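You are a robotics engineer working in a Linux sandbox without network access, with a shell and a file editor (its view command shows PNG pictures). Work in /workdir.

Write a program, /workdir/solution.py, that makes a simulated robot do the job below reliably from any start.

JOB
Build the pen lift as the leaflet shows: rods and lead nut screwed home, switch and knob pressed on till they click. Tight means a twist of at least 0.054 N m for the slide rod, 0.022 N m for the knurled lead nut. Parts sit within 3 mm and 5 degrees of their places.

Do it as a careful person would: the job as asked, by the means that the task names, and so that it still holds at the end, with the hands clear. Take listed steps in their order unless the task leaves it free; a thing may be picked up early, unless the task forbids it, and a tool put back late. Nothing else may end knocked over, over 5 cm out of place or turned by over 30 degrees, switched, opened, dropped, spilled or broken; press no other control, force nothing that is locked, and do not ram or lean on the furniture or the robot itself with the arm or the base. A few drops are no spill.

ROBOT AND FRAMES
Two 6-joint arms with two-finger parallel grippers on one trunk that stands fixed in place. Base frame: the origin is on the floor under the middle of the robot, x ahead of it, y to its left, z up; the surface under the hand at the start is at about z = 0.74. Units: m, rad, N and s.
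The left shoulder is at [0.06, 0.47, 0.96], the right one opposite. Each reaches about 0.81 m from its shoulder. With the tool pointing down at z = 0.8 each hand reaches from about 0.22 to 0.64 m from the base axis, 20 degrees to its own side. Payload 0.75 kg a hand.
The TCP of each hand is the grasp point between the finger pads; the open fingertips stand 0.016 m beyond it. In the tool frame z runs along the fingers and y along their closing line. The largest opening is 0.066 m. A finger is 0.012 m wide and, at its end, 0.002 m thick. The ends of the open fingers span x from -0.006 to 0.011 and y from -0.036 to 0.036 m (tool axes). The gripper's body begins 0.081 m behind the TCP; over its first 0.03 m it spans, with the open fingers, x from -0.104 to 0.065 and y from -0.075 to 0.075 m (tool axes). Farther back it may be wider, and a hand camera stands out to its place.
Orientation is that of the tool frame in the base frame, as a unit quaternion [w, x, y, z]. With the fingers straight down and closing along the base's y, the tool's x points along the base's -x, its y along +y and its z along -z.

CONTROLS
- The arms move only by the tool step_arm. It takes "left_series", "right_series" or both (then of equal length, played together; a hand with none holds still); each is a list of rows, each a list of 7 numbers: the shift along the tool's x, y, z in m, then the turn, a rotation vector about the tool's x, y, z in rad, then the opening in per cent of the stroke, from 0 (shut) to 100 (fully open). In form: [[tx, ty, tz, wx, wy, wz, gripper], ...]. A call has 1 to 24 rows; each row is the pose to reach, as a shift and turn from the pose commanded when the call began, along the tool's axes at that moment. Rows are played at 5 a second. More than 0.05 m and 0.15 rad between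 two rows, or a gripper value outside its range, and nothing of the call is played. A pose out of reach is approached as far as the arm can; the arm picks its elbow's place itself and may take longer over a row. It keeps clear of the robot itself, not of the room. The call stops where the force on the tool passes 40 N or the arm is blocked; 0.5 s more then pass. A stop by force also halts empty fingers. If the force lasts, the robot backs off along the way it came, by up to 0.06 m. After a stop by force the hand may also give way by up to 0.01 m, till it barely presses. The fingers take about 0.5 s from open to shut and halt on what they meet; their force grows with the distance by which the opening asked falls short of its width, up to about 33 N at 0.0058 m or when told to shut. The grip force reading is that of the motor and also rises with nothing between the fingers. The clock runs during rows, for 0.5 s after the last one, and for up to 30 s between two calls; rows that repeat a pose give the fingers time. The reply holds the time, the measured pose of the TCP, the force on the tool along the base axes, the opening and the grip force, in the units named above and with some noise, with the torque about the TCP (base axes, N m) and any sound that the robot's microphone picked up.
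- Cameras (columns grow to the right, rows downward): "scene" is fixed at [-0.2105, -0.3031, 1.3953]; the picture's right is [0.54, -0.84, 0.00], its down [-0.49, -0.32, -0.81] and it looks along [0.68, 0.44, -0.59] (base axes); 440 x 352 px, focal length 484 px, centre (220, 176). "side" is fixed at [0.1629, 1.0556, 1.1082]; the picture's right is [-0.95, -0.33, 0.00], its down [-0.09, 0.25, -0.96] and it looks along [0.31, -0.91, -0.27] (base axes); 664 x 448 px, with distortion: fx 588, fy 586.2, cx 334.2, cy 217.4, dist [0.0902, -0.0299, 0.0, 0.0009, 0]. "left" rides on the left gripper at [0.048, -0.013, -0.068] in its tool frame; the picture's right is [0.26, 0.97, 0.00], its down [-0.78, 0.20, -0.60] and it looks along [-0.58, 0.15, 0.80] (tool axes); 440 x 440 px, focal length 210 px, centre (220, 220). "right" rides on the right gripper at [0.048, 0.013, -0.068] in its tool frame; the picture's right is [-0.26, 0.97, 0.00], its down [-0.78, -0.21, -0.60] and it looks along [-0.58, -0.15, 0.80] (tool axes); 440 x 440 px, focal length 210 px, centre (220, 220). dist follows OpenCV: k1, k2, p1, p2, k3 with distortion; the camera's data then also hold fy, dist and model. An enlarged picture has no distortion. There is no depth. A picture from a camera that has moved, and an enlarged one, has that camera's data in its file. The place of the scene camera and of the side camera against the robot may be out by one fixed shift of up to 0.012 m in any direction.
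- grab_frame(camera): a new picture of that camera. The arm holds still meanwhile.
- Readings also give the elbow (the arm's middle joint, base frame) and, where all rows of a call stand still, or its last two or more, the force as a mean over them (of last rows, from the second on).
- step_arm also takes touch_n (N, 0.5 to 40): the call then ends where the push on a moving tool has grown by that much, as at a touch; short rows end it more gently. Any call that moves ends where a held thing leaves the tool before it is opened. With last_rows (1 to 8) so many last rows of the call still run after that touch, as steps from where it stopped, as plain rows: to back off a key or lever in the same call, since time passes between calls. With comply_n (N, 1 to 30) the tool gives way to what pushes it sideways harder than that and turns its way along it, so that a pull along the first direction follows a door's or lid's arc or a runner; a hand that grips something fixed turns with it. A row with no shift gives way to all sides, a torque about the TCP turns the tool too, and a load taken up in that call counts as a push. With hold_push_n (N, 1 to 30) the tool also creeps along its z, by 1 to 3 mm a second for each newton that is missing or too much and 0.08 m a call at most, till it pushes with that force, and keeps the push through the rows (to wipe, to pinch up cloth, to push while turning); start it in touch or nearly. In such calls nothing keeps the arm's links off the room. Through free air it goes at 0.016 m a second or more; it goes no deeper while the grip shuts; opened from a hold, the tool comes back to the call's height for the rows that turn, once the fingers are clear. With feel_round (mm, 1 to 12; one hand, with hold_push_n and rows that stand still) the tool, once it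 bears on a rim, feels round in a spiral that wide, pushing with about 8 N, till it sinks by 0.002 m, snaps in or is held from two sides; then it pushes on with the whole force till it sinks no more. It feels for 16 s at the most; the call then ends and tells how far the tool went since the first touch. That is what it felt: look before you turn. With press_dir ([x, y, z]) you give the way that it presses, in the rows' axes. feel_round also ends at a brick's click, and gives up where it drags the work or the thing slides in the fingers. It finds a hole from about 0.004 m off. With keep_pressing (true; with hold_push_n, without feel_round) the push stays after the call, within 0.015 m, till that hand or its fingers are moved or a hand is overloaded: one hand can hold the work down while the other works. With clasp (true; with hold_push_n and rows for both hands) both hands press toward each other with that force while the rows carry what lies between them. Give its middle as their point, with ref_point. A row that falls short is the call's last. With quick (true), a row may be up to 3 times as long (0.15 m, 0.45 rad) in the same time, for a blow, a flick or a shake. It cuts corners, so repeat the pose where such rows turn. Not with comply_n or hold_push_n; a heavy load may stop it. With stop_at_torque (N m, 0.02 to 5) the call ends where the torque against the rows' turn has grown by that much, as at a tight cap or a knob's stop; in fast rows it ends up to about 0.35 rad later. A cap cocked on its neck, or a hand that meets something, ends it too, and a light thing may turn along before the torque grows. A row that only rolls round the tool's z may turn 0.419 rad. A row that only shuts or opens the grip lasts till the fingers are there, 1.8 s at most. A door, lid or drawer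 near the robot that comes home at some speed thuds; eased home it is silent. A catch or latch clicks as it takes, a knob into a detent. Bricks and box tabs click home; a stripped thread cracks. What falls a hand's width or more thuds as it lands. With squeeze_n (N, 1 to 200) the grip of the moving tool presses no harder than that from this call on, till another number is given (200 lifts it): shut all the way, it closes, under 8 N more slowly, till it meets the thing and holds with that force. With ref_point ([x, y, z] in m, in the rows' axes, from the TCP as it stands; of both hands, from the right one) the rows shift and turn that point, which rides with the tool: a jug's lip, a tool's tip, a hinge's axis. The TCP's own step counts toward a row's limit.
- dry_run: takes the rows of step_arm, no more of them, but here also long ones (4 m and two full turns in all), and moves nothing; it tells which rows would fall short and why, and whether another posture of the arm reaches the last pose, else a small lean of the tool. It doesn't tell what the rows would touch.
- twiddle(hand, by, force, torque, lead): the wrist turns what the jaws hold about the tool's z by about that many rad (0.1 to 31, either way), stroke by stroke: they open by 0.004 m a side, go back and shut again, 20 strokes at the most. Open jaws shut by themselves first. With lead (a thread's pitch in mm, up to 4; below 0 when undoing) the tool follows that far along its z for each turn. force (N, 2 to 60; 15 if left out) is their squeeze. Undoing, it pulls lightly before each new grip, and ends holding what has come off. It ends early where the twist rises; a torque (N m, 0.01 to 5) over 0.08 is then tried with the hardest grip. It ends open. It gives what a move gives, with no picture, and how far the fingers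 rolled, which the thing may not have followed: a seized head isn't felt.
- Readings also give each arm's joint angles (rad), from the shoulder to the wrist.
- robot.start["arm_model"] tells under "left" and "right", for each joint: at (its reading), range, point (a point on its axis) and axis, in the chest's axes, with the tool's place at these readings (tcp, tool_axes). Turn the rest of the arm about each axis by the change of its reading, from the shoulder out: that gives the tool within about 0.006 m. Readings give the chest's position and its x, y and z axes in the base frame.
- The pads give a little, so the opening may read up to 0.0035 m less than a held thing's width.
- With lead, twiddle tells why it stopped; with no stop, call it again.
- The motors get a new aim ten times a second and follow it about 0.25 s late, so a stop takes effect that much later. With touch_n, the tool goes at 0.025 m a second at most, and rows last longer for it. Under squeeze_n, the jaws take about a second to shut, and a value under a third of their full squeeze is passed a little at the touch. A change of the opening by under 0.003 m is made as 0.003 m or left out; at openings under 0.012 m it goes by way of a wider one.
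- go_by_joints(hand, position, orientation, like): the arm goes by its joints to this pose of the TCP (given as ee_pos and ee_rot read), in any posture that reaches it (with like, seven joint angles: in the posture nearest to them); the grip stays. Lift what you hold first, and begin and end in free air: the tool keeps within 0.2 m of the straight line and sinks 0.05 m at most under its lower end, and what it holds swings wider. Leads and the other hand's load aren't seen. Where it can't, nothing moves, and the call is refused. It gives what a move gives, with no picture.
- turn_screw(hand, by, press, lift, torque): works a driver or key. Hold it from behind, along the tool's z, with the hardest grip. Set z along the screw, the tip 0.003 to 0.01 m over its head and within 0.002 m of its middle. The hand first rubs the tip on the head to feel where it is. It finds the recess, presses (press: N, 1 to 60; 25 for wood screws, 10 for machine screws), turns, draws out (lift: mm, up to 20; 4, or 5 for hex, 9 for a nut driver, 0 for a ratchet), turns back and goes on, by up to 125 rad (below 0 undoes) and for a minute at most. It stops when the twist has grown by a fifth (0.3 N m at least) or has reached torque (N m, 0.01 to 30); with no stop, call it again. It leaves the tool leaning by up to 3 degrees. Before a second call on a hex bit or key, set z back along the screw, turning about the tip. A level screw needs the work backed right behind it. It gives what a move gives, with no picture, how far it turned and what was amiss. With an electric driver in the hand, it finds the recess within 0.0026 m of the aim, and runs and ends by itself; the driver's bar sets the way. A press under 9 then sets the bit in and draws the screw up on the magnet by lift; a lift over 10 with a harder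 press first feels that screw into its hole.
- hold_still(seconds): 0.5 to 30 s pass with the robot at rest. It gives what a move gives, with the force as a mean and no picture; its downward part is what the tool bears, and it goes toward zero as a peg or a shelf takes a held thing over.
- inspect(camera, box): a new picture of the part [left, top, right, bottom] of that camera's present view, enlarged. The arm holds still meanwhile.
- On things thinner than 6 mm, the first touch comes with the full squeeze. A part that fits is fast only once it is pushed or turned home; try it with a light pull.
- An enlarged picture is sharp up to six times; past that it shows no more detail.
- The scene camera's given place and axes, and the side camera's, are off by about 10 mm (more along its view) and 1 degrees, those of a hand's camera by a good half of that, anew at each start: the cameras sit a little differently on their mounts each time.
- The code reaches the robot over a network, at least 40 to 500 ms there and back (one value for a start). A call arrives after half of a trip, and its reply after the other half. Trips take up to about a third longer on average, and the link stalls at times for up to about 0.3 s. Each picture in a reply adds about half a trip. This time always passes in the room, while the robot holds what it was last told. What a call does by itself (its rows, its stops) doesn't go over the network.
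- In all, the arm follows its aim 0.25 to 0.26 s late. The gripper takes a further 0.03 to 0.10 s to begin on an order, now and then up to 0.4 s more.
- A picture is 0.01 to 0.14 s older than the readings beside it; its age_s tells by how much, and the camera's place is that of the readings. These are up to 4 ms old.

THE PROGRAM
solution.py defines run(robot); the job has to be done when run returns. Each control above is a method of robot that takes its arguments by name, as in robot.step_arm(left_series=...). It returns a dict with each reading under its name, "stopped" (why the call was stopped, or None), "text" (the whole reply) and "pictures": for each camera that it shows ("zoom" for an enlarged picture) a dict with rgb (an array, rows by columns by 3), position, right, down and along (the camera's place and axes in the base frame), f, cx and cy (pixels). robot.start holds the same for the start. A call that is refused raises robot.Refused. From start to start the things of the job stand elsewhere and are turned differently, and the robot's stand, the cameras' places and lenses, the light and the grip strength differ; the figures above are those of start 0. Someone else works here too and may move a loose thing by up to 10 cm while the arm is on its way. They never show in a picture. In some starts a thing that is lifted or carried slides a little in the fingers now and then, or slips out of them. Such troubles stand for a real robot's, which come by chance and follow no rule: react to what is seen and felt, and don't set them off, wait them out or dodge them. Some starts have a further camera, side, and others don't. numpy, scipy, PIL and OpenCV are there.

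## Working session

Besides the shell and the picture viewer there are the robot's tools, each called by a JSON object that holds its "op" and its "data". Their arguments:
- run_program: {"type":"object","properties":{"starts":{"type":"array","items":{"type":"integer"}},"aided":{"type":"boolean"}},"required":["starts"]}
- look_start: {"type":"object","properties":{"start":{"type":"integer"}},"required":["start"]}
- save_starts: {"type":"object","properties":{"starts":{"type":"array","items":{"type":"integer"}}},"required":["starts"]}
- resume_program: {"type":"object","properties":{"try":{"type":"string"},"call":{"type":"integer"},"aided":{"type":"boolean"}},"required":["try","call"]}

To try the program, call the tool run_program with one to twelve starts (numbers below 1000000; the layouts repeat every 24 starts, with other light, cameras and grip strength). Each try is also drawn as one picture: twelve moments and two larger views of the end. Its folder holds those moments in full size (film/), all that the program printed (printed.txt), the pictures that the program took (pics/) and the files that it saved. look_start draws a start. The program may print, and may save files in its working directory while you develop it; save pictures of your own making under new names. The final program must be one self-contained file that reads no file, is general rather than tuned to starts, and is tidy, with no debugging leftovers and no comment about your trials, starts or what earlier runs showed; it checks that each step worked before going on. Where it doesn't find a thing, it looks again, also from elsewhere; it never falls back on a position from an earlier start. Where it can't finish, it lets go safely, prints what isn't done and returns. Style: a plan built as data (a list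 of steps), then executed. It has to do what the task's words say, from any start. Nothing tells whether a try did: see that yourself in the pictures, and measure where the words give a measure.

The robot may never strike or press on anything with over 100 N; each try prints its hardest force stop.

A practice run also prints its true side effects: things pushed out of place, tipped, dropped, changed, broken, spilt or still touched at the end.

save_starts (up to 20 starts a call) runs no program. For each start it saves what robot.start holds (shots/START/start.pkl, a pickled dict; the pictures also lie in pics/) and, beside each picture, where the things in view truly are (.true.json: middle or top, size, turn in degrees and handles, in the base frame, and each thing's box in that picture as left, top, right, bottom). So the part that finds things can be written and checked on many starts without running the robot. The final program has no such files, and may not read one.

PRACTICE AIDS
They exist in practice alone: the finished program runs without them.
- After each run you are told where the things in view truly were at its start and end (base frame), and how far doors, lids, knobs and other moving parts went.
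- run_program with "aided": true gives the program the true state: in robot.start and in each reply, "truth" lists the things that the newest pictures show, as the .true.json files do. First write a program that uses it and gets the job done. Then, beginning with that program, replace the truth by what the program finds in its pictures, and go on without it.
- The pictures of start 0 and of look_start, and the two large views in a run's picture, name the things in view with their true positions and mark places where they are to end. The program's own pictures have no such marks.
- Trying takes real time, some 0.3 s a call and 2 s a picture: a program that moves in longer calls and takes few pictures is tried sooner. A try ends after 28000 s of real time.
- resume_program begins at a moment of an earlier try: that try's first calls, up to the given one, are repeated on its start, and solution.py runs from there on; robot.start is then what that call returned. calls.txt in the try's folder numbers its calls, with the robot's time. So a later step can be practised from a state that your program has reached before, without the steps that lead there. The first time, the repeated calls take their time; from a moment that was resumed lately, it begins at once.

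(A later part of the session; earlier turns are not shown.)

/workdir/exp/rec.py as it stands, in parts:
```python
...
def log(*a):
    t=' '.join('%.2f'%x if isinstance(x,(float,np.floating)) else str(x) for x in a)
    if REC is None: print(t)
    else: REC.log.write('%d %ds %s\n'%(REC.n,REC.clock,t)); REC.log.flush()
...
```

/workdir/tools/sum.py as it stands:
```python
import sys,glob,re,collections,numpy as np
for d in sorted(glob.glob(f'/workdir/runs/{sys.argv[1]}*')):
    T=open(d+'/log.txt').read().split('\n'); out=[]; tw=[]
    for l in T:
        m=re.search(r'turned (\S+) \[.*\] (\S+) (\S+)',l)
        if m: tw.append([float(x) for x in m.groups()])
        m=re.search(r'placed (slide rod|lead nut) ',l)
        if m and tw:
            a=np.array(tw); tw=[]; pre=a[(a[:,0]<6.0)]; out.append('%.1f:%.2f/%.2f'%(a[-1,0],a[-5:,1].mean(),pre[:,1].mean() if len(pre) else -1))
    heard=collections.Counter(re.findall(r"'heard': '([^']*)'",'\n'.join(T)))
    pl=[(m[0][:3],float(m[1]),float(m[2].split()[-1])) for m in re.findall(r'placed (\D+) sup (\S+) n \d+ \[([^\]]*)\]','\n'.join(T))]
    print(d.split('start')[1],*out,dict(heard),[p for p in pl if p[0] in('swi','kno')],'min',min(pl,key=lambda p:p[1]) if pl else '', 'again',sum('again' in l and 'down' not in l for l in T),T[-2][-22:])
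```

```bash
cd /workdir; cat src/k_look.py; cat exp/rec.py exp/e15.py exp/e16.py tools/dev.py; df -h /workdir | tail -1; du -sh runs
```

```text
# ---------------------------------------------------------------- looking over the table

# For each hand: the point of the table it points at, its turn about itself and its lean to the side.
VANTAGES = {
    "right": [(0.33, -0.32, 0, 0), (0.55, -0.32, 1.0, 0), (0.66, -0.24, -0.3, 0), (0.57, -0.1, -1.0, 0),
              (0.35, -0.1, -2.2, 0.3), (0.42, -0.12, -0.7, -0.3), (0.45, 0.08, 0.8, 0), (0.42, -0.1, 2.3, 0.2)],
    "left": [(0.35, 0.1, 0, 0), (0.56, 0.1, 1.0, 0), (0.57, 0.3, -1.0, 0), (0.35, 0.3, -2.2, 0.3),
             (0.35, 0.5, -1.2, -0.3), (0.58, 0.48, 0, 0), (0.68, 0.52, -0.8, 0), (0.55, 0.66, 1.2, 0),
             (0.42, 0.42, 2.4, 0.3), (0.45, 0.2, 2.2, -0.3)],
}


def vantage(arm, x, y, roll, side):
    """A tool pose high over the table that points at a spot, leaning outward as far as the reach demands."""
    spot = np.array([x, y, TABLE])
    out = np.arctan2(*(spot - arm.kin.shoulder)[1::-1])
    for lean in np.arange(0, 1.2, 0.05):
        R = turn(heading(out) * side - heading(out + np.pi / 2) * lean) @ tool_axes(out + np.pi + roll)
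        pose = frame(spot - R[:, 2] * max(0.25, 0.245 / -R[2, 2]), R)
        if arm.joints_for(pose, 0.96) is not None:
            break
    return pose


class Surveyor:
    """Moves the arms about and keeps the bench up to date with what their cameras see."""

    def __init__(self, robot):
        self.robot = robot
        self.left, self.right = self.arms = [Arm(robot, "left"), Arm(robot, "right")]
        self.bench = Bench()

    def park(self, arm):
        place = frame([0.3, 1.2 * arm.kin.shoulder[1], 1.03], tool_axes(np.pi))
        if norm(arm.pose[:3, 3] - place[:3, 3]) > 0.05:
            self.move(arm, place)

    def move(self, arm, goal):
        if not arm.aim_known:
            arm.restate_aim()
        arm.follow(self.bench.route(arm, goal, arm.load))

    def travel(self, arm, goal, opening=None):
        """Moves a hand with the other one out of the way; its fingers close up before it, and open after it."""
        self.park(self.right if arm is self.left else self.left)
        opening = arm.opening if opening is None else opening
        arm.opening = min(opening, arm.opening) if arm.pose[2, 3] > self.bench.level + 0.2 else arm.opening
        self.move(arm, goal)
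        if opening != arm.opening:
            arm.grip(opening)

    def overview(self, near=None):
        """Views of the whole table, or of the part of it round a point."""
        views = []
        for arm in (self.right, self.left):
            for x, y, roll, side in VANTAGES[arm.hand]:
                if near is None or norm(near[:2] - [x, y]) < 0.22:
                    self.travel(arm, vantage(arm, x, y, roll, side), STROKE)
                    size = arm.whole.size[0]
                    views += [arm.look(), arm.look_in((size / 2, size / 4), size / 2) if near is None else arm.look(near, 0.13)]
            if arm.mat is None:
                arm.mat = mat_hue([view for view in views if view.arm is arm])
        return [tint(view) for view in views]

    def close_ups(self, things):
        """Enlarged views of each of these things from several sides."""
        lenses, views = [], []
        for arm in (self.left, self.right):
            for spot in VANTAGES[arm.hand][::-1]:
                lenses.append(arm.lens(vantage(arm, *spot)))
                lenses[-1].arm, lenses[-1].things = arm, []
        for thing in things:
            most = 5 if thing.kind is MOTOR else 2 if thing.kind.span > 0.05 else 3
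            for lens in best_views(lenses, thing.middle, thing.kind.span + 5 * MM, self.bench.solids(thing), most):
                lens.things.append(thing)
        for lens in lenses:
            if lens.things:
                self.travel(lens.arm, lens.pose @ inv(lens.arm.mount), STROKE)
                views += [tint(lens.arm.look(thing.middle, thing.kind.span + 25 * MM)) for thing in lens.things]
        return views

    def search(self, views):
        """Finds the missing parts in these views, and makes sure of each one from close by."""
        bench, before, examined = self.bench, list(self.bench.things), []
        for last in (False, False, True):
            known = list(bench.things)
            new = find_parts(views, bench) + bench.things[len(known):]
            log("found", *["%s %.2f;" % (t.kind.name, getattr(t, "score", [0])[0]) for t in new])  #D
            new = [t for t in new if all(norm(t.middle - place) > 0.015 for place in examined)]
            if last or not new:
                break
            examined += [t.middle for t in new]
            views = views + self.close_ups(new)
            bench.things = [t for t in bench.things if t not in new]
        for motor in set(bench.loose(MOTOR)) - set(before):
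            turn_to_label(motor, views)

    def look_for(self, kind, near=None):
        for place in [near] * (near is not None) + [None]:
            if self.bench.lacks(kind):
                self.search(self.overview(place))

    def front_views(self, point):
        """Looks at a point of the pen lift from the front, from one side after another; yields each fit of the whole."""
        arm, bench = self.left, self.bench
        for side in (-0.3, 0.3, -0.9):
            azimuth = yaw_of(bench.base.pose) - np.pi / 2 + side
            R = tool_axes(azimuth, -0.4)
            pose = frame(apply(bench.base.pose, point) + 0.125 * heading(azimuth) + 0.15 * EZ - R @ arm.mount[:3, 3], R)
            poses = [shifted(pose, EZ * lift) for lift in (0, 0.025, 0.05, 0.08)]
            pose = next((p for p in poses if (bench.room(arm, [p], STROKE) or 0) > 0.012), None)
            if pose is not None:
                self.travel(arm, pose, 0.05)
                shape = bench.assembly()
                view = arm.look_at(apply(bench.base.pose, shape.skin), 10 * MM)
                guesses = [bench.base.pose @ frame(R=turn(EZ * yaw)) for yaw in (0, -0.04, 0.04, -0.09, 0.09)]
                fit = best_fit([view], shape, guesses, spread(5, 0.01, 2, 0.1), 15 * MM, bench.solids(*bench.fitted()), cell=MM)
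                show("front", view, shape, fit, bench.base.pose)  #D
                if fit.support > 0.35:
                    bench.move_base(upright(*fit.pose[:2, 3], bench.level, yaw_of(fit.pose)))
                    yield Fit([view], shape, fit.pose, spread(3, 0.5), reach=MM, screens=bench.solids(*bench.fitted()))

    def find_base(self):
        bench = self.bench
        if next(self.front_views(np.array([0, 0, 0.04])), None) is None:
            views, things = self.overview(bench.base.pose[:3, 3]), bench.things
            bench.things = bench.loose()
            found = find_parts(views, bench, [[BASE]]) + bench.loose(BASE)
            bench.things = things
            if not found:
                raise Trouble("the base is not to be seen")
            bench.move_base(upright(*found[0].pose[:2, 3], bench.level, yaw_of(found[0].pose)))

    def height_in_place(self, thing, seat, highest):
        """How far over its seat a part is seen, and the view that shows it; None if it isn't there."""
        kind, best = thing.kind, None
        for whole in self.front_views(apply(seat, kind.middle)):
            place, screens = whole.pose @ seat, [(self.bench.assembly(), whole.pose)]
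            for top in (15 * MM, highest + 6 * MM):
                skin = apply(place, kind.shape.skin)
                view = self.left.look_at(np.vstack([skin, skin + EZ * top]), 10 * MM)
                fits = [Fit([view], kind.shape, shifted(place, EZ * z), spread(0.4, 0.5, 2, 3), reach=1.2 * MM, screens=screens)
                        for z in np.arange(0, top, 3 * MM)]
                fit = max(fits, key=lambda f: f.support - min(4 * abs(f.pose[2, 3] - place[2, 3]), 0.06))
                show("placed " + kind.name, view, kind.shape, fit, place)  #D
                if fit.support > (best[0] if best else 0.33):
                    best = fit.support, (fit.pose - place)[2, 3], view.seen_from(thing.pose @ inv(fit.pose) @ view.pose)
                if fit.support > 0.45:
                    return best[1:]
        return best and best[1:]

    def survey(self):
        """Calibrates both arms on the boards and the base, and finds the leaflet and the parts."""
        bench, views = self.bench, self.overview()
        wholes, board = views[::2], board_shape()

        def recalibrate(sightings, marks, looseness=1.0):
            marks, disagreement = calibrate(self.arms, sightings, marks, looseness)
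            log("calibrated", len(sightings), disagreement, self.left.offsets * 1e3, self.right.offsets * 1e3)  #D
            for view in views:
                view.pose = view.arm.pose_at(view.q) @ view.arm.mount
            bench.level = marks[0][2, 3]
            bench.fixtures[:2] = zip((holder_board_shape(), peg_board_shape()), marks)
            return marks

        marks = find_boards(wholes, TABLE)
        marks = recalibrate(rough_sightings(wholes, board, marks), marks, 4)
        for error in (5, 3):
            marks = recalibrate(fine_sightings(views, [board, board], marks, error), marks)
        bench.fixtures.append((leaflet_shape(), find_leaflet(wholes, bench.level, (marks[0] + marks[1])[1, 3] / 2)))
        bench.bare = votes(wholes, [patches(view, "mat") for view in wholes],
                           table_grid(bench.CELL, bench.level)) > 0.6
        find_parts(views, bench, [[BASE]])
        if bench.lacks(BASE):
            raise Trouble("the base is not to be seen")
        bench.base = bench.things[0]
        bench.base.seat = np.eye(4)
        marks.append(bench.base.pose)
        bench.move_base(recalibrate(fine_sightings(views, [board, board, BASE.shape], marks, 3), marks)[2])
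        self.search(views)

import pickle, os, traceback, resource
np.set_printoptions(precision=1,suppress=True,linewidth=200)
REC=None
class Rec:
    """dev only: logs every call and reply"""
    def __init__(s, robot):
        global REC; REC=s
        s.r=robot; s.start=robot.start; s.Refused=robot.Refused; s.tag=''; s.n=0; s.clock=0; s.last=robot.start; s.truth=[]
        s.f=open('calls.pkl','wb'); pickle.dump(('start','',{},robot.start),s.f); s.log=open('log.txt','w'); os.makedirs('dbg',exist_ok=True)
    def __getattr__(s,name):
        def call(**kw):
            r=getattr(s.r,name)(**kw); s.n+=1; s.last=r; s.clock=r.get('clock',s.clock); s.truth=r.get('truth') or s.truth
            q=dict(r); q['pictures']={k:dict(p,rgb=cv2.imencode('.jpg',np.asarray(p['rgb'])[:,:,::-1],[cv2.IMWRITE_JPEG_QUALITY,97,cv2.IMWRITE_JPEG_SAMPLING_FACTOR,cv2.IMWRITE_JPEG_SAMPLING_FACTOR_444])[1]) for k,p in (r.get('pictures') or {}).items()}
            pickle.dump((name,s.tag,kw,q),s.f); s.f.flush()
            extra={k:v for k,v in r.items() if not k.startswith(('left_','right_','chest','left joints','right joints','stopped in','stops so far')) and k not in('text','clock','truth','pictures','arm_model') and v}
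            if extra: log('   **',name,extra)
            return r
        return call
def log(*a):
    t=' '.join('%.2f'%x if isinstance(x,(float,np.floating)) else str(x) for x in a)
    if REC is None: print(t)
    else: REC.log.write('%d %ds %s\n'%(REC.n,REC.clock,t)); REC.log.flush()
def show(tag,view,shape,fit,guess):
    loc=apply(inv(fit.pose),fit.pivot) if hasattr(fit,'pivot') else np.zeros(3)
    log(tag,'sup %.2f n %d'%(fit.support,fit.count),(apply(fit.pose,loc)-apply(guess,loc))/MM,np.degrees(turn_vector(fit.pose[:3,:3]@guess[:3,:3].T)))
    im=view.rgb[:,:,::-1].copy()
    for u in visible_edges(view,shape,fit.pose)[2]: cv2.circle(im,tuple((u*16).astype(int).tolist()),8,(255,0,255),-1,cv2.LINE_AA,4)
    if REC: pickle.dump((REC.n,tag,view.pose,guess,fit.pose,fit.support),open('fits.pkl','ab'))
    if REC: cv2.imwrite('dbg/%04d_%s.jpg'%(REC.n,tag.replace(' ','_')),im)
    else: SHOWN.append((tag,im))
SHOWN=[]; TOLD={}
KINDS={k.name:k for k in list(globals().values()) if isinstance(k,Kind)}
def state_of(B):
    b=B.bench
    return dict(arms=[{k:v for k,v in a.__dict__.items() if isinstance(v,(np.ndarray,float,int,bool,np.bool_))}|dict(load=b.things.index(a.load) if a.load else None) for a in B.arms],
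        things=[(t.kind.name,{k:v for k,v in t.__dict__.items() if k!='kind'}) for t in b.things],fix=[p for s,p in b.fixtures],planned=[p for s,p in b.planned],start=B.robot.start,
        bench={k:v for k,v in b.__dict__.items() if isinstance(v,(np.ndarray,float)) or k=='emptied'},extra={k:v for k,v in B.__dict__.items() if isinstance(v,(np.ndarray,float))})
def save(B,name):
    pickle.dump(state_of(B),open('state_%s.pkl'%name,'wb')); log('SAVED',name,'at call',REC.n,'cpu %d mem %d'%(time.process_time(),resource.getrusage(0).ru_maxrss/1e3))
def restore(robot,path):
    S=pickle.load(open(path,'rb')); now=robot.start; robot.start=S['start']; B=Builder(robot); b=B.bench; b.__dict__.update(S['bench']); B.__dict__.update(S['extra'])
    b.fixtures=list(zip([holder_board_shape(),peg_board_shape(),leaflet_shape()],S['fix']))
    for n,d in S['things']:
        t=Thing(KINDS[n],None); t.__dict__.update(d); b.things.append(t)
    b.base=b.fitted(BASE)[0]; b.planned=[(b.assembly(PLAN),p) for p in S.get('planned',[])]
    for a,d in zip(B.arms,S['arms']):
        a.__dict__.update(d); a.load=None if d['load'] is None else b.things[d['load']]; a.whole_width=None
        if now and 'left_ee_pos' in now: a.take(now)
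    return B
def told(*names):
    for t in REC.truth:
        if any(n in t['name'] for n in names) and TOLD.get((t['name'],*t['centre']))!=t['yaw']:
            TOLD[(t['name'],*t['centre'])]=t['yaw']; log('   true',t['name'],t['centre'],t['yaw'],'tilt',t['tilt'],t['foot_top_z'])
def peek(B,point,r=0.06,cams=('scene','side')):
    for c in cams:
        p=B.robot.start['pictures'].get(c)
        if not p: continue
        v=View(p,picture_pose(p)); u=v.project(point); h=max(r*v.f/v.depth(point),30)
        box=[int(max(0,u[0]-h)),int(max(0,u[1]-h)),int(min(v.size[0],u[0]+h)),int(min(v.size[1],u[1]+h))]
        if min(box[2]-box[0],box[3]-box[1])<20: continue
        cv2.imwrite('dbg/%04d_%s.jpg'%(REC.n+1,c),np.asarray(REC.inspect(camera=c,box=box)['pictures']['zoom']['rgb'])[:,:,::-1])
def fail():
    log(' | '.join(l.strip() for l in traceback.format_exc().split('\n') if l.strip() and not l.startswith('    ')).replace('File "solution.py", ',''))
_run=run
def run(robot):
    try: _run(Rec(robot))
    except Exception: fail(); print('CRASH',traceback.format_exc()[-300:])
    log('END cpu %d mem %d'%(time.process_time(),resource.getrusage(0).ru_maxrss/1e3))
def load_calls(p):
    f=open(p,'rb'); L=[]
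    while True:
        try: L.append(pickle.load(f))
        except Exception: return L
def run(robot):
    robot=Rec(robot); S=load_calls('/workdir/runs/026_start52/calls.pkl')[482][2]['left_series']
    T=[np.eye(4)]+[frame(s[:3],turn(s[3:6])) for s in S]
    for a,b in zip(T,T[1:]):
        d=inv(a)@b; r=robot.step_arm(left_series=[[*d[:3,3].tolist(),*turn_vector(d[:3,:3]).tolist(),0]],quick=True)
        print(r['clock'],r['left_ee_pos'],r['left_joint angles'][6],r['left_gripper_width'],r['left_finger_force'],r['left_ft_force'],r['stopped'])
import sys,pickle,glob,json,os
sys.path.insert(0,'/workdir/tools')
for _f in sorted(glob.glob('/workdir/src/*.py')): exec(compile(open(_f).read(),_f,'exec'))
from mont import mont
exec(open("/workdir/exp/rec.py").read())
np.set_printoptions(precision=2,suppress=True,linewidth=200)
def campose(p):
    U,_,V=np.linalg.svd(np.array([p['right'],p['down'],p['along']]).T); return frame(p['position'],U@V)
def pic(r): return list(r['pictures'].values())[0]
def draw(view,items,s=2,screens=()):
    im=cv2.resize(view.rgb[:,:,::-1],None,fx=s,fy=s,interpolation=cv2.INTER_CUBIC)
    cols=[(255,0,255),(0,255,255),(255,255,0),(0,255,0)]
    for k,(sh,T) in enumerate(items):
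        _,_,uv,_=visible_edges(view,sh,T,screens)
        for u in uv: cv2.circle(im,tuple((((u+.5)*s-.5)*16).astype(int).tolist()),10 if s<2 else 16,cols[k%4],-1,cv2.LINE_AA,4)
    return im
def ortho(view,T,x0,x1,y0,y1,z,res):
    X,Y=np.meshgrid(np.arange(x0,x1,res),np.arange(y1,y0,-res))
    uv=view.project(apply(T,np.stack([X,Y,0*X+z],-1)*MM)).astype(np.float32)
    im=cv2.remap(view.rgb[:,:,::-1].copy(),uv,None,cv2.INTER_CUBIC)
    g=10 if res>0.1 else 2
    if res>0.4: g=20
    for x in range(int(np.ceil(x0/g))*g,x1,g):
        for y in range(int(np.ceil(y0/g))*g,y1,g):
            cv2.circle(im,(int((x-x0)/res),int((y1-y)/res)),2 if x%(5*g)==0 and y%(5*g)==0 else 1,(0,0,255) if x==0 or y==0 else (255,255,0),-1)
    return im
def calls(run):
    f=open(glob.glob(f'/workdir/runs/{run}*/calls.pkl')[0] if not os.path.exists(f'/workdir/runs/{run}/calls.pkl') else f'/workdir/runs/{run}/calls.pkl','rb'); L=[]
    while True:
        try: L.append(pickle.load(f))
        except Exception: return L
def unjpg(p):
    return dict(p,rgb=cv2.imdecode(p['rgb'],1)[:,:,::-1]) if np.ndim(p['rgb'])<3 else p
def readpose(r,h):
    q=r[h+'_ee_rot']; return frame(r[h+'_ee_pos'],Rotation.from_quat([*q[1:],q[0]]).as_matrix())
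from plot import plot,grid
NOM=dict(left=np.array([13,1,6,-47,-11,-5])*1e-3,right=np.array([-6,1.4,4.5,22,-3,15])*1e-3)
class Fake:
    def __init__(s,st): s.start=st
def replay(run,nominal=False,upto=None):
    """arms and hand views (with .index, .tag) of a recorded run"""
    L=calls(run)[:upto]; A={h:Arm(Fake(L[0][3]),h) for h in ('left','right')}; V=[]
    if nominal:
        for h in A: A[h].offsets=NOM[h].copy()
    for i,(n,t,kw,r) in enumerate(L):
        if n in('grab_frame','inspect'):
            if kw['camera'] in A: v=A[kw['camera']].view_of(unjpg(pic(r))); v.index,v.tag=i,t; V.append(v)
        else:
            for a in A.values(): a.take(r)
    return A,V,L
from lay import truth
def surveyed(s):
    C=pickle.load(open('/workdir/view/cal.pkl','rb'))[s]; A,V,L=replay(f'013_start{s}' if s<12 else f'015_start{s}')
    for a,o,m in zip(A.values(),C[0],C[2]): a.offsets,a.mount=o,m
    for v in V: v.pose=v.arm.pose_at(v.q)@v.arm.mount
    return A,V,C[1]
def tinted(s):
    A,V,P=surveyed(s)
    for a in A.values(): a.mat=mat_hue([v for v in V if v.arm is a])
    return A,[tint(v) for v in V],P
def replay_from(run,state):
    """views of a resumed run by call number, with the builder of a saved state"""
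    B=restore(Fake(None),f'/workdir/runs/{state}.pkl'); A={a.hand:a for a in B.arms}; V={}
    for i,(n,t,kw,r) in enumerate(calls(run)):
        if n in('grab_frame','inspect'):
            if kw['camera'] in A: V[i]=A[kw['camera']].view_of(unjpg(pic(r))); V[i].width=A[kw['camera']].width
        elif 'left_ee_pos' in r:
            for a in A.values(): a.take(r)
    return B,V
exec(open("/workdir/exp/aid.py").read())
def benched(s):
    A,V,P=tinted(s); b=Bench(); b.level=P[0][2,3]
    b.fixtures=[(holder_board_shape(),P[0]),(peg_board_shape(),P[1]),(leaflet_shape(),pickle.load(open('/workdir/view/leaflet.pkl','rb'))[s])]
    b.bare=votes(V[::2],[patches(v,'mat') for v in V[::2]],table_grid(.005,b.level))>.6
    return A,V,b
def found(s,b):
    b.things=[Thing(KINDS[n],T) for n,T in pickle.load(open(f'/workdir/view/found{s}.pkl','rb'))]; b.base=b.things[0]; return b.things
/dev/vda        252G  5.5G   76G   7% /
3.9G	runs
```

```bash
cd /workdir; grep -n "pick base" -A14 runs/031_start98/log.txt | cut -c1-260 | head -70; cat tools/cl.py; ls runs/031_start98/*.pkl
```

```text
9:121 208s == pick base left cost 1.37 lean 20.00 tilt 0.00
10-125 251s hover base sup 0.85 n 310 [-1.6 -0.6  0.4] [-0.1 -0.3 -0.1]
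11-129 259s gripped [-0.4 -0.1 -0.9] 50.70 32.80
12-131 262s    ** step_arm {'stopped': 'stopped in row 3 (left hand): the force on the tool passed its limit at 40 N (the readings are from after the stop); the commanded pose is now the measured one'}
13-131 262s Traceback (most recent call last): | line 2209, in attempt | line 2268, in prepare | line 722, in glide | line 709, in follow | line 693, in play | <run_path>.Trouble: the left arm was stopped: stopped in row 3 (left hand): the force on the tool pa
14-138 277s front sup 0.67 n 503 [-1.9  2.5  0. ] [-0.   0.   0.5]
15:138 277s == pick base left cost 1.23 lean 20.00 tilt 0.00
16-141 286s hover base sup 0.85 n 304 [-1.4 -0.2  0.3] [-0.1 -0.3 -0.1]
17-146 296s gripped [ 0.1  0.2 -1.2] 50.70 32.60
18-148 299s    ** step_arm {'stopped': 'stopped in row 4 (left hand): the force on the tool passed its limit at 40 N (the readings are from after the stop); the commanded pose is now the measured one'}
19-148 299s Traceback (most recent call last): | line 2209, in attempt | line 2268, in prepare | line 722, in glide | line 709, in follow | line 693, in play | <run_path>.Trouble: the left arm was stopped: stopped in row 4 (left hand): the force on the tool pa
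20-155 315s front sup 0.66 n 509 [-1.8  1.8  0.1] [-0.   0.   0.1]
21:155 315s == pick base left cost 1.10 lean 20.00 tilt 0.00
22-158 324s hover base sup 0.85 n 305 [-1.4 -0.5  0.4] [-0.1 -0.3 -0.1]
23-160 329s miss left 0 [-0.3  1.  -2.6]
24-161 330s miss left 1 [-0.4  0.9 -2.6]
25-163 334s gripped [-0.2  0.1 -1.2] 50.70 33.00
26-172 359s front sup 0.67 n 502 [7.3 3.3 0.1] [-0. -0.  1.]
27-172 359s SAVED 0 at call 172 cpu 125 mem 324
28-172 359s == pick motor left cost 0.01 lean 0.00 tilt 0.00
29-175 367s hover motor sup 0.59 n 427 [-0.5 -0.2 -0.9] [ 0.1 -0.4  0.6]
30-178 374s gripped [-0.2 -0.6 -0.1] 7.10 32.30
31-180 376s held motor sup 0.59 n 313 [-0.2  0.2 -1. ] [-0.1 -0.5  0.3]
32-183 387s held motor sup 0.61 n 311 [ 0. -0.  0.] [ 0. -0.  0.]
33-184 387s whole sup 0.85 n 289 [-0.1 -0.  -0.5] [ 0.  -0.  -0.1]
34-185 387s mouth motor sup 0.51 n 101 [ 0.2 -0.1 -0. ] [0.  0.  0.1]
35-189 396s over entry [-0.  -0.   0.6]
# cl.py RUN lo:hi ... : print calls
import sys; sys.path.insert(0,'/workdir/tools')
from dev import *
L=calls(sys.argv[1])
for a in sys.argv[2:]:
    lo,hi=map(int,a.split(':'))
    for i in range(lo,min(hi+1,len(L))):
        n,t,kw,r=L[i]
        h='right' if 'right_series' in kw or kw.get('hand')=='right' else 'left'
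        if 'left_ee_pos' in r:
            S=kw.get(h+'_series')
            print(i,n[:4],h[0],'%.1f'%r['clock'],len(S) if S else '', 'g%.0f'%(S[-1][6]*.66) if S else '',{k:v for k,v in kw.items() if k in('quick','squeeze_n')} or '',np.round(np.array(r[h+'_ee_pos'])*1e3,1),'q5 %.2f'%r[h+'_joint angles'][6],'w %.1f'%(r[h+'_gripper_width']*1e3),r[h+'_finger_force'],r[h+'_ft_force'],r[h+'_torque'][2],(r['stopped'] or '')[:60])
        else: print(i,n,kw,pic(r)['f'],pic(r)['cx'])
runs/031_start98/calls.pkl
runs/031_start98/fits.pkl
runs/031_start98/state_0.pkl
runs/031_start98/state_1.pkl
runs/031_start98/state_10.pkl
runs/031_start98/state_11.pkl
runs/031_start98/state_12.pkl
runs/031_start98/state_2.pkl
runs/031_start98/state_3.pkl
runs/031_start98/state_4.pkl
runs/031_start98/state_5.pkl
runs/031_start98/state_6.pkl
runs/031_start98/state_7.pkl
runs/031_start98/state_8.pkl
runs/031_start98/state_9.pkl
runs/031_start98/state_s.pkl
```

```bash
cd /workdir; python3 tools/cl.py 031_start98 126:133 144:150 161:170; grep -h "pick base" runs/*/log.txt | head -20; grep -l "pick base" runs/*/log.txt; python3 - <<'E'
import json
for s in (0,2,21):
    T=json.load(open(f'/workdir/shots/{s}/pics/000_scene.true.json')) if True else None
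    for t in (T if isinstance(T,list) else T.get('things',T)):
        if 'base' in t['name']: print(s,t)
E
```

```text
126 step l 253.8 5 g66  [529.7  45.7 786.9] q5 -2.29 w 66.0 0.1 [5.5, -5.5, 4.4] 0.05 
127 step l 255.5 4 g66  [530.   43.7 786.5] q5 -2.29 w 66.0 0.0 [-21.8, 21.7, 2.3] -0.07 
128 step l 257.4 5 g66  [530.6  44.2 769.2] q5 -2.28 w 65.6 0.0 [15.5, -16.5, 9.3] 0.06 
129 step l 259.2 3 g0  [531.   44.8 769.2] q5 -2.27 w 50.7 32.8 [-4.9, 4.4, 6.6] -0.01 
130 step l 261.2 5 g0  [529.1  45.9 769.7] q5 -2.27 w 50.7 33.2 [4.6, -4.7, -15.3] 0.19 
131 step l 262.8 24 g0  [527.5  47.  769.4] q5 -2.27 w 50.7 33.1 [-23.2, 24.6, -0.1] -0.35 stopped in row 3 (left hand): the force on the tool passed i
132 inspect {'camera': 'scene', 'box': [206, 166, 282, 241]} 1647.3 107.4
133 step l 265.1 3 g60 {'squeeze_n': 200} [528.3  47.4 770. ] q5 -2.27 w 59.5 0.0 [-9.2, 9.7, 1.4] 0.03 
144 step l 292.7 5 g66  [526.7  45.9 769.5] q5 -2.25 w 65.6 0.0 [-0.1, -1.7, 6.0] -0.01 
145 step l 294.5 4 g66  [527.   46.  769.5] q5 -2.26 w 65.6 0.0 [-19.0, 18.4, 4.6] -0.07 
146 step l 296.3 3 g0  [528.2  46.9 769.2] q5 -2.26 w 50.7 32.6 [6.1, -9.9, 8.4] 0.25 
147 step l 298.3 5 g0  [526.4  47.6 769.7] q5 -2.26 w 50.7 33.1 [25.3, -27.9, -12.0] 0.46 
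148 step l 299.9 24 g0  [524.5  48.6 769.7] q5 -2.26 w 50.7 33.1 [-17.8, 19.0, -1.7] -0.13 stopped in row 4 (left hand): the force on the tool passed i
149 inspect {'camera': 'scene', 'box': [206, 165, 281, 241]} 1625.6 111.2
150 step l 303.2 3 g60 {'squeeze_n': 200} [524.2  48.8 770. ] q5 -2.26 w 59.5 0.0 [-11.2, 10.5, 0.2] -0.05 
161 step l 330.7 4 g66  [524.5  46.7 770.9] q5 -2.26 w 65.3 0.0 [14.6, -16.8, -1.5] 0.01 
162 step l 332.3 4 g66  [524.3  47.6 769.5] q5 -2.26 w 65.6 0.0 [13.1, -14.8, -3.4] 0.08 
163 step l 334.0 3 g0  [524.5  48.5 769.5] q5 -2.25 w 50.7 33.0 [-1.9, 0.2, -0.2] 0.03 
164 step l 336.0 5 g0  [523.5  49.2 769.8] q5 -2.25 w 50.7 33.1 [7.4, -6.9, -9.4] -0.01 
165 step l 341.7 24 g0  [445.3  80.8 770.5] q5 -2.02 w 50.7 33.3 [21.0, -17.2, -10.2] -0.02 
166 step l 344.8 11 g0  [410.7  91.7 770.8] q5 -1.93 w 50.7 33.0 [18.9, -16.9, -11.1] 0.14 
167 step l 346.7 5 g0  [410.6  91.7 770.6] q5 -1.93 w 50.7 32.5 [-4.7, 13.2, 4.3] -0.06 
168 step l 349.2 3 g60 {'squeeze_n': 200} [410.7  91.8 770.6] q5 -1.93 w 59.5 0.0 [0.9, -1.4, 0.4] 0.08 
169 step l 351.9 9 g60  [410.3  91.  805. ] q5 -1.98 w 59.5 0.0 [0.1, 0.0, -7.3] -0.1 
170 step l 357.6 24 g60  [355.2 118.7 883.8] q5 0.88 w 59.5 0.1 [10.2, -12.7, -3.9] 0.05 
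124 174s == pick base left cost 1.34 lean 20.00 tilt 0.00
141 237s == pick base left cost 1.25 lean 20.00 tilt 0.00
227 445s == pick base left cost 0.01 lean 0.00 tilt 0.00
191 358s == pick base left cost 0.01 lean 0.00 tilt 0.00
121 208s == pick base left cost 1.37 lean 20.00 tilt 0.00
138 277s == pick base left cost 1.23 lean 20.00 tilt 0.00
155 315s == pick base left cost 1.10 lean 20.00 tilt 0.00
runs/028_start74/log.txt
runs/028_start77/log.txt
runs/031_start101/log.txt
runs/031_start98/log.txt
0 {'name': 'pen lift base', 'centre': [0.507, 0.233, 0.755], 'size': [0.17, 0.11, 0.03], 'yaw': -102.0, 'tilt': 0, 'foot_top_z': [0.74, 0.77], 'box': [155, 157, 238, 210]}
2 {'name': 'pen lift base', 'centre': [0.529, 0.044, 0.755], 'size': [0.17, 0.11, 0.03], 'yaw': -92.0, 'tilt': 0, 'foot_top_z': [0.74, 0.77], 'box': [181, 167, 271, 237]}
21 {'name': 'pen lift base', 'centre': [0.47, 0.018, 0.755], 'size': [0.17, 0.11, 0.03], 'yaw': -80.0, 'tilt': 0, 'foot_top_z': [0.74, 0.77], 'box': [142, 157, 226, 210]}
```

```bash
cd /workdir; grep -h "placed lead nut" runs/03[01]*/log.txt; grep -h "placed slide rod" runs/03[01]*/log.txt | awk '{print $9,$10,$11,$12,$13}' | tr '\n' ';'; python3 - <<'E'
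import glob,cv2,numpy as np
fs=sorted(glob.glob('/workdir/runs/031*/dbg/*placed_lead_nut.jpg'))[:3]
ims=[cv2.resize(cv2.imread(f)[110:400,70:370],None,fx=1.6,fy=1.6,interpolation=cv2.INTER_CUBIC) for f in fs]
cv2.imwrite('/workdir/view/m.png',np.hstack(ims))
E
```

```text
604 1137s placed lead nut sup 0.66 n 155 [-0.5 -0.1  1.5] [-0.   0.4 -0. ]
643 1410s placed lead nut sup 0.48 n 146 [-0.1  0.1  1.2] [0.  0.8 0. ]
628 1214s placed lead nut sup 0.66 n 135 [-0.5 -0.1  0.9] [-0.1  0.1 -0. ]
616 1173s placed lead nut sup 0.59 n 151 [-0.2  0.2  1. ] [ 0.2  0.4 -0. ]
694 1412s placed lead nut sup 0.57 n 145 [-0.2  0.1  1.6] [ 0.2  0.9 -0.1]
745 1510s placed lead nut sup 0.58 n 121 [-0.2  0.3  0.1] [ 0.3  0.2 -0. ]
695 1565s placed lead nut sup 0.61 n 141 [-0.3 -0.3  0.7] [-0.1  0.5 -0. ]
643 1182s placed lead nut sup 0.66 n 114 [-0.1  0.1  0.5] [-0.1  0.3 -0. ]
619 1276s placed lead nut sup 0.63 n 153 [-0.5 -0.1  1.8] [-0.   0.6 -0.1]
674 1380s placed lead nut sup 0.62 n 154 [-0.6  0.2  0.9] [ 0.   0.2 -0. ]
593 1150s placed lead nut sup 0.60 n 150 [-0.4 -0.   1.8] [-0.1  0.9 -0.1]
645 1246s placed lead nut sup 0.64 n 154 [-0.5  0.1  1.3] [-0.1  0.7 -0.1]
578 1192s placed lead nut sup 0.59 n 146 [-0.1 -0.1  1.2] [0.4 0.7 0. ]
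581 1258s placed lead nut sup 0.57 n 153 [-0.5  0.2  0.9] [ 0.1  0.6 -0.1]
637 1426s placed lead nut sup 0.65 n 115 [0.  0.  0.5] [0.2 0.3 0. ]
169 [-0.5 -0.8 0.3] [;167 [-0. 0.3 -0.5] [-0.;169 [-0.2 -0.7 0.7] [;167 [ 0.1 0.4 -0.6];180 [-0.1 -0.7 0.6] [;169 [-0.1 -0.8 0.1] [;167 [ 0.4 0.5 -0.7];170 [-0.8 -0.3 0.6] [-0.;168 [ 0.4 0.5 -0.7];169 [-0.4 -0.4 0.5] [;167 [ 0.2 0.7 -0.7];169 [-0.5 -0.5 0.6] [;167 [ 0. 0.6 -0.4];169 [-0.5 -0.6 0.5] [;167 [-0. 0.8 -0.6] [-0.3;169 [-0.1 -0.8 0.2] [;167 [ 0. 0.4 -0.6];169 [-0.3 -0.9 0.4] [;167 [-0. 0.4 -0.4] [-0.1;169 [-0.3 -0.7 0.6] [;167 [-0. 0.5 -0.4] [-0.2;169 [-0.3 -0.2 0.5] [-0.2;170 [0.4 0.9 0.1] [-0.3;169 [-0.6 -0.6 0.3] [;167 [-0.1 0.4 -0.5] [-0.1;
```

View /workdir/view/m.png

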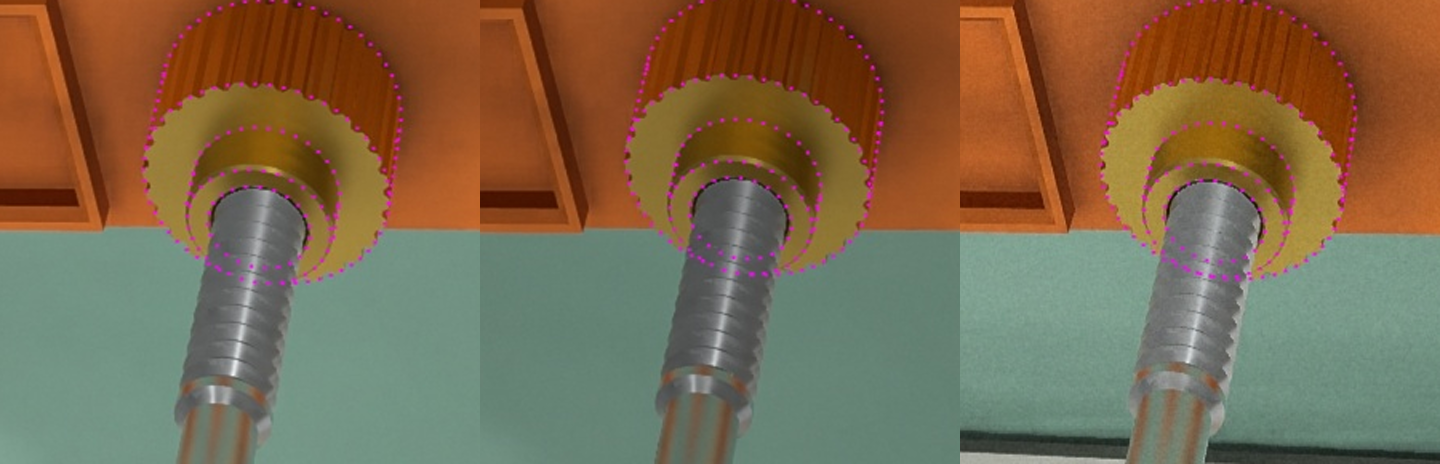

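```bash
cd /workdir; cat tools/ed.py; python3 tools/sum.py 031 2>&1 | cut -c1-250 | head -60
```

```text
def sub(p,*pairs):
    p=p if '/' in p else '/workdir/src/'+p; s=open(p).read()
    for a,b in zip(pairs[::2],pairs[1::2]):
        if isinstance(a,tuple): i=s.index(a[0]); j=s.index(a[1],i) if a[1] else len(s); s=s[:i]+b+s[j:]
        else:
            assert a in s,(p,a); s=s.replace(a,b)
    open(p,'w').write(s)
101 6.4:0.13/0.03 6.4:0.12/0.04 6.4:0.15/0.04 6.4:0.10/0.12 {'snap': 2} [('swi', 0.79, 0.0), ('kno', 0.67, 0.5)] min ('red', 0.54, -1.4) again 1 5s END cpu 218 mem 324
102 6.4:0.12/0.01 6.4:0.09/0.06 6.5:0.11/0.05 {'snap': 2} [('swi', 0.79, 0.4), ('kno', 0.68, 0.3)] min ('red', 0.55, -1.3) again 0 1s END cpu 191 mem 325
106 6.4:0.13/0.06 6.4:0.09/0.02 6.5:0.17/0.06 {'snap': 2} [('swi', 0.82, 0.1), ('kno', 0.68, 0.6)] min ('lin', 0.64, -0.6) again 0 2s END cpu 170 mem 324
108 6.5:0.13/0.06 6.5:0.12/0.04 6.4:0.11/0.02 6.4:0.09/0.08 {'snap': 2} [('swi', 0.8, -0.0), ('kno', 0.64, 0.6)] min ('lea', 0.62, 0.9) again 1 3s END cpu 194 mem 318
114 6.4:0.09/0.03 6.4:0.10/0.02 6.4:0.11/0.03 6.4:0.13/0.11 {'snap': 2} [('swi', 0.79, 0.3), ('kno', 0.7, 0.2)] min ('lea', 0.6, 1.8) again 1 1s END cpu 190 mem 318
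124 6.4:0.11/0.03 6.4:0.09/0.02 6.5:0.10/0.02 {'snap': 2} [('swi', 0.81, 0.1), ('kno', 0.7, 0.6)] min ('lea', 0.59, 1.2) again 0 3s END cpu 157 mem 318
96 6.6:0.09/0.03 6.4:0.10/0.03 6.6:0.09/0.03 {'snap': 2} [('swi', 0.77, 0.4), ('kno', 0.67, 0.7)] min ('red', 0.54, -1.0) again 0 6s END cpu 159 mem 324
98 6.4:0.11/0.05 6.4:0.11/0.00 6.5:0.10/0.01 {'snap': 1} [('swi', 0.8, 0.2)] min ('lin', 0.65, -0.2) again 0 1s END cpu 205 mem 324
```

View /workdir/view/leaf.png

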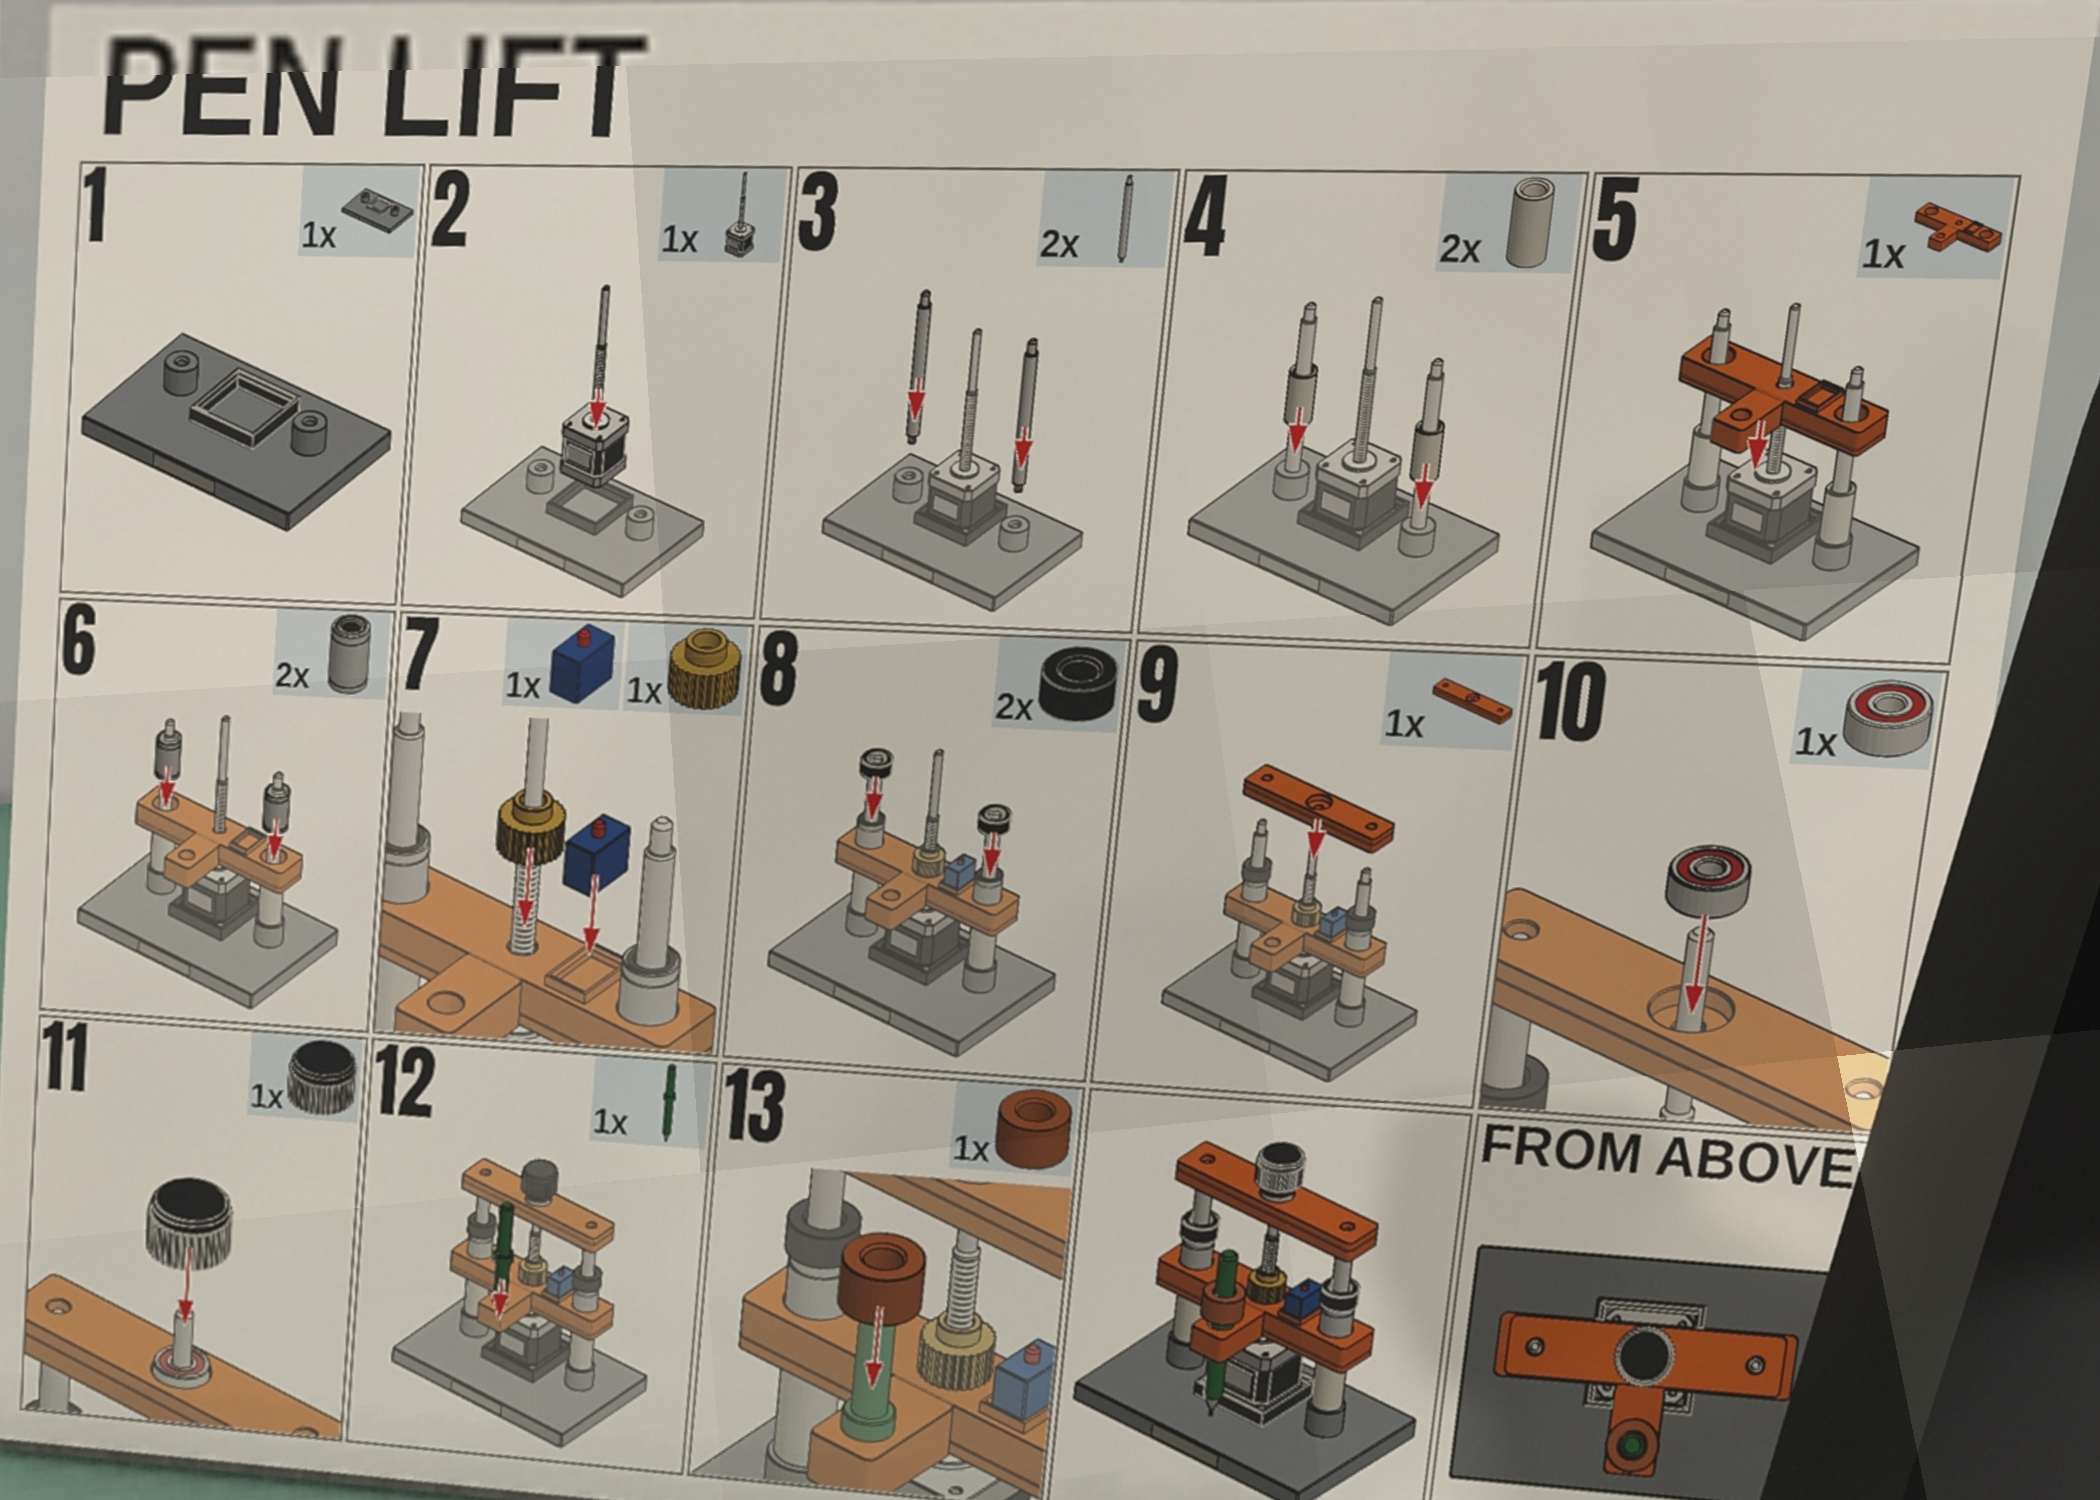

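```bash
cd /workdir; for r in runs/0[23]*; do echo -n "$(basename $r) $(grep -h -m1 gripped $r/log.txt 2>/dev/null | awk '{print $NF}'); "; done
```

```text
020_start0 ; 021_start0 ; 022_start0 32.80; 023_start0 33.20; 024_start0 32.90; 025_start0 33.50; 026_start49 26.10; 026_start52 32.70; 027_start52 ; 028_start72 23.20; 028_start74 33.10; 028_start77 27.90; 028_start78 33.20; 028_start82 33.20; 028_start84 23.60; 029_start0 ; 030_start100 21.60; 030_start103 33.50; 030_start97 26.70; 030_start99 32.50; 031_start101 33.30; 031_start102 32.50; 031_start106 23.20; 031_start108 33.20; 031_start114 32.70; 031_start124 29.80; 031_start96 30.90; 031_start98 32.80; 
```

```bash
cd /workdir; cat > tools/tw.py <<'E'
import glob,re,sys,numpy as np
rows=[]
for f in sorted(sum([glob.glob(f'/workdir/runs/{a}*/log.txt') for a in sys.argv[1:]],[])):
    kind=None; F=None
    for l in open(f):
        w=l.split()
        if '== pick' in l: kind=w[4]+w[5]
        if ' gripped ' in l and F is None: F=float(w[-1])
        if ' turned ' in l: rows.append((f.split('/')[3],kind,F,float(w[3]),float(w[-2]),float(w[-1])))
for kind in ('sliderod','leadnut'):
  for lo,hi in ((20,25),(25,31),(31,35)):
    print(kind,lo,hi,end=': ')
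    for a,b in ((0.5,5.5),(5.7,5.85),(5.85,5.98),(5.98,6.08),(6.08,6.2),(6.2,6.35),(6.35,9)):
        R=np.array([r[4:] for r in rows if r[1]==kind and lo<=r[2]<hi and a<=r[3]<b])
        if len(R): print('%.1f- %.3f±%.3f/%.3f (%d)'%(a,R[:,0].mean(),R[:,0].std()/len(R)**.5,R[:,1].mean(),len(R)),end=' | ')
    print()
E
python3 tools/tw.py 028 030 031
```

```text
sliderod 20 25: 0.5- 0.032±0.006/0.019 (41) | 5.7- 0.066±0.009/0.037 (7) | 5.8- 0.064±0.008/0.021 (7) | 6.0- 0.099±0.016/0.041 (7) | 6.1- 0.077±0.013/0.039 (7) | 6.2- 0.124±0.015/0.037 (7) | 6.3- 0.100±0.011/0.010 (11) | 
sliderod 25 31: 0.5- 0.025±0.005/0.012 (36) | 5.7- 0.025±0.016/-0.002 (6) | 5.8- 0.045±0.011/0.015 (6) | 6.0- 0.088±0.017/0.002 (6) | 6.1- 0.092±0.017/-0.000 (6) | 6.2- 0.085±0.011/0.018 (6) | 6.3- 0.135±0.019/0.028 (8) | 
sliderod 31 35: 0.5- 0.025±0.004/0.015 (111) | 5.7- 0.043±0.009/0.014 (19) | 5.8- 0.063±0.008/0.023 (19) | 6.0- 0.140±0.008/0.017 (19) | 6.1- 0.093±0.009/0.014 (19) | 6.2- 0.134±0.006/0.034 (19) | 6.3- 0.093±0.014/0.021 (20) | 
leadnut 20 25: 0.5- 0.067±0.013/0.056 (12) | 5.7- 0.030±0.007/0.000 (2) | 5.8- 0.025±0.013/0.022 (6) | 6.0- 0.103±0.016/0.033 (4) | 6.1- 0.110±0.013/0.038 (4) | 6.2- 0.130±0.016/0.015 (6) | 6.3- 0.175±0.013/0.037 (4) | 
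leadnut 25 31: 0.5- 0.034±0.007/0.016 (18) | 5.7- 0.017±0.010/0.000 (3) | 5.8- 0.016±0.011/0.010 (9) | 6.0- 0.068±0.015/0.060 (6) | 6.1- 0.108±0.033/0.003 (6) | 6.2- 0.066±0.020/0.031 (8) | 6.3- 0.092±0.014/0.039 (9) | 
leadnut 31 35: 0.5- 0.027±0.006/0.017 (50) | 5.7- 0.068±0.019/0.006 (12) | 5.8- 0.047±0.010/-0.002 (32) | 6.0- 0.111±0.015/0.013 (21) | 6.1- 0.115±0.011/-0.003 (23) | 6.2- 0.093±0.010/0.025 (26) | 6.3- 0.117±0.007/0.019 (26) | 
```

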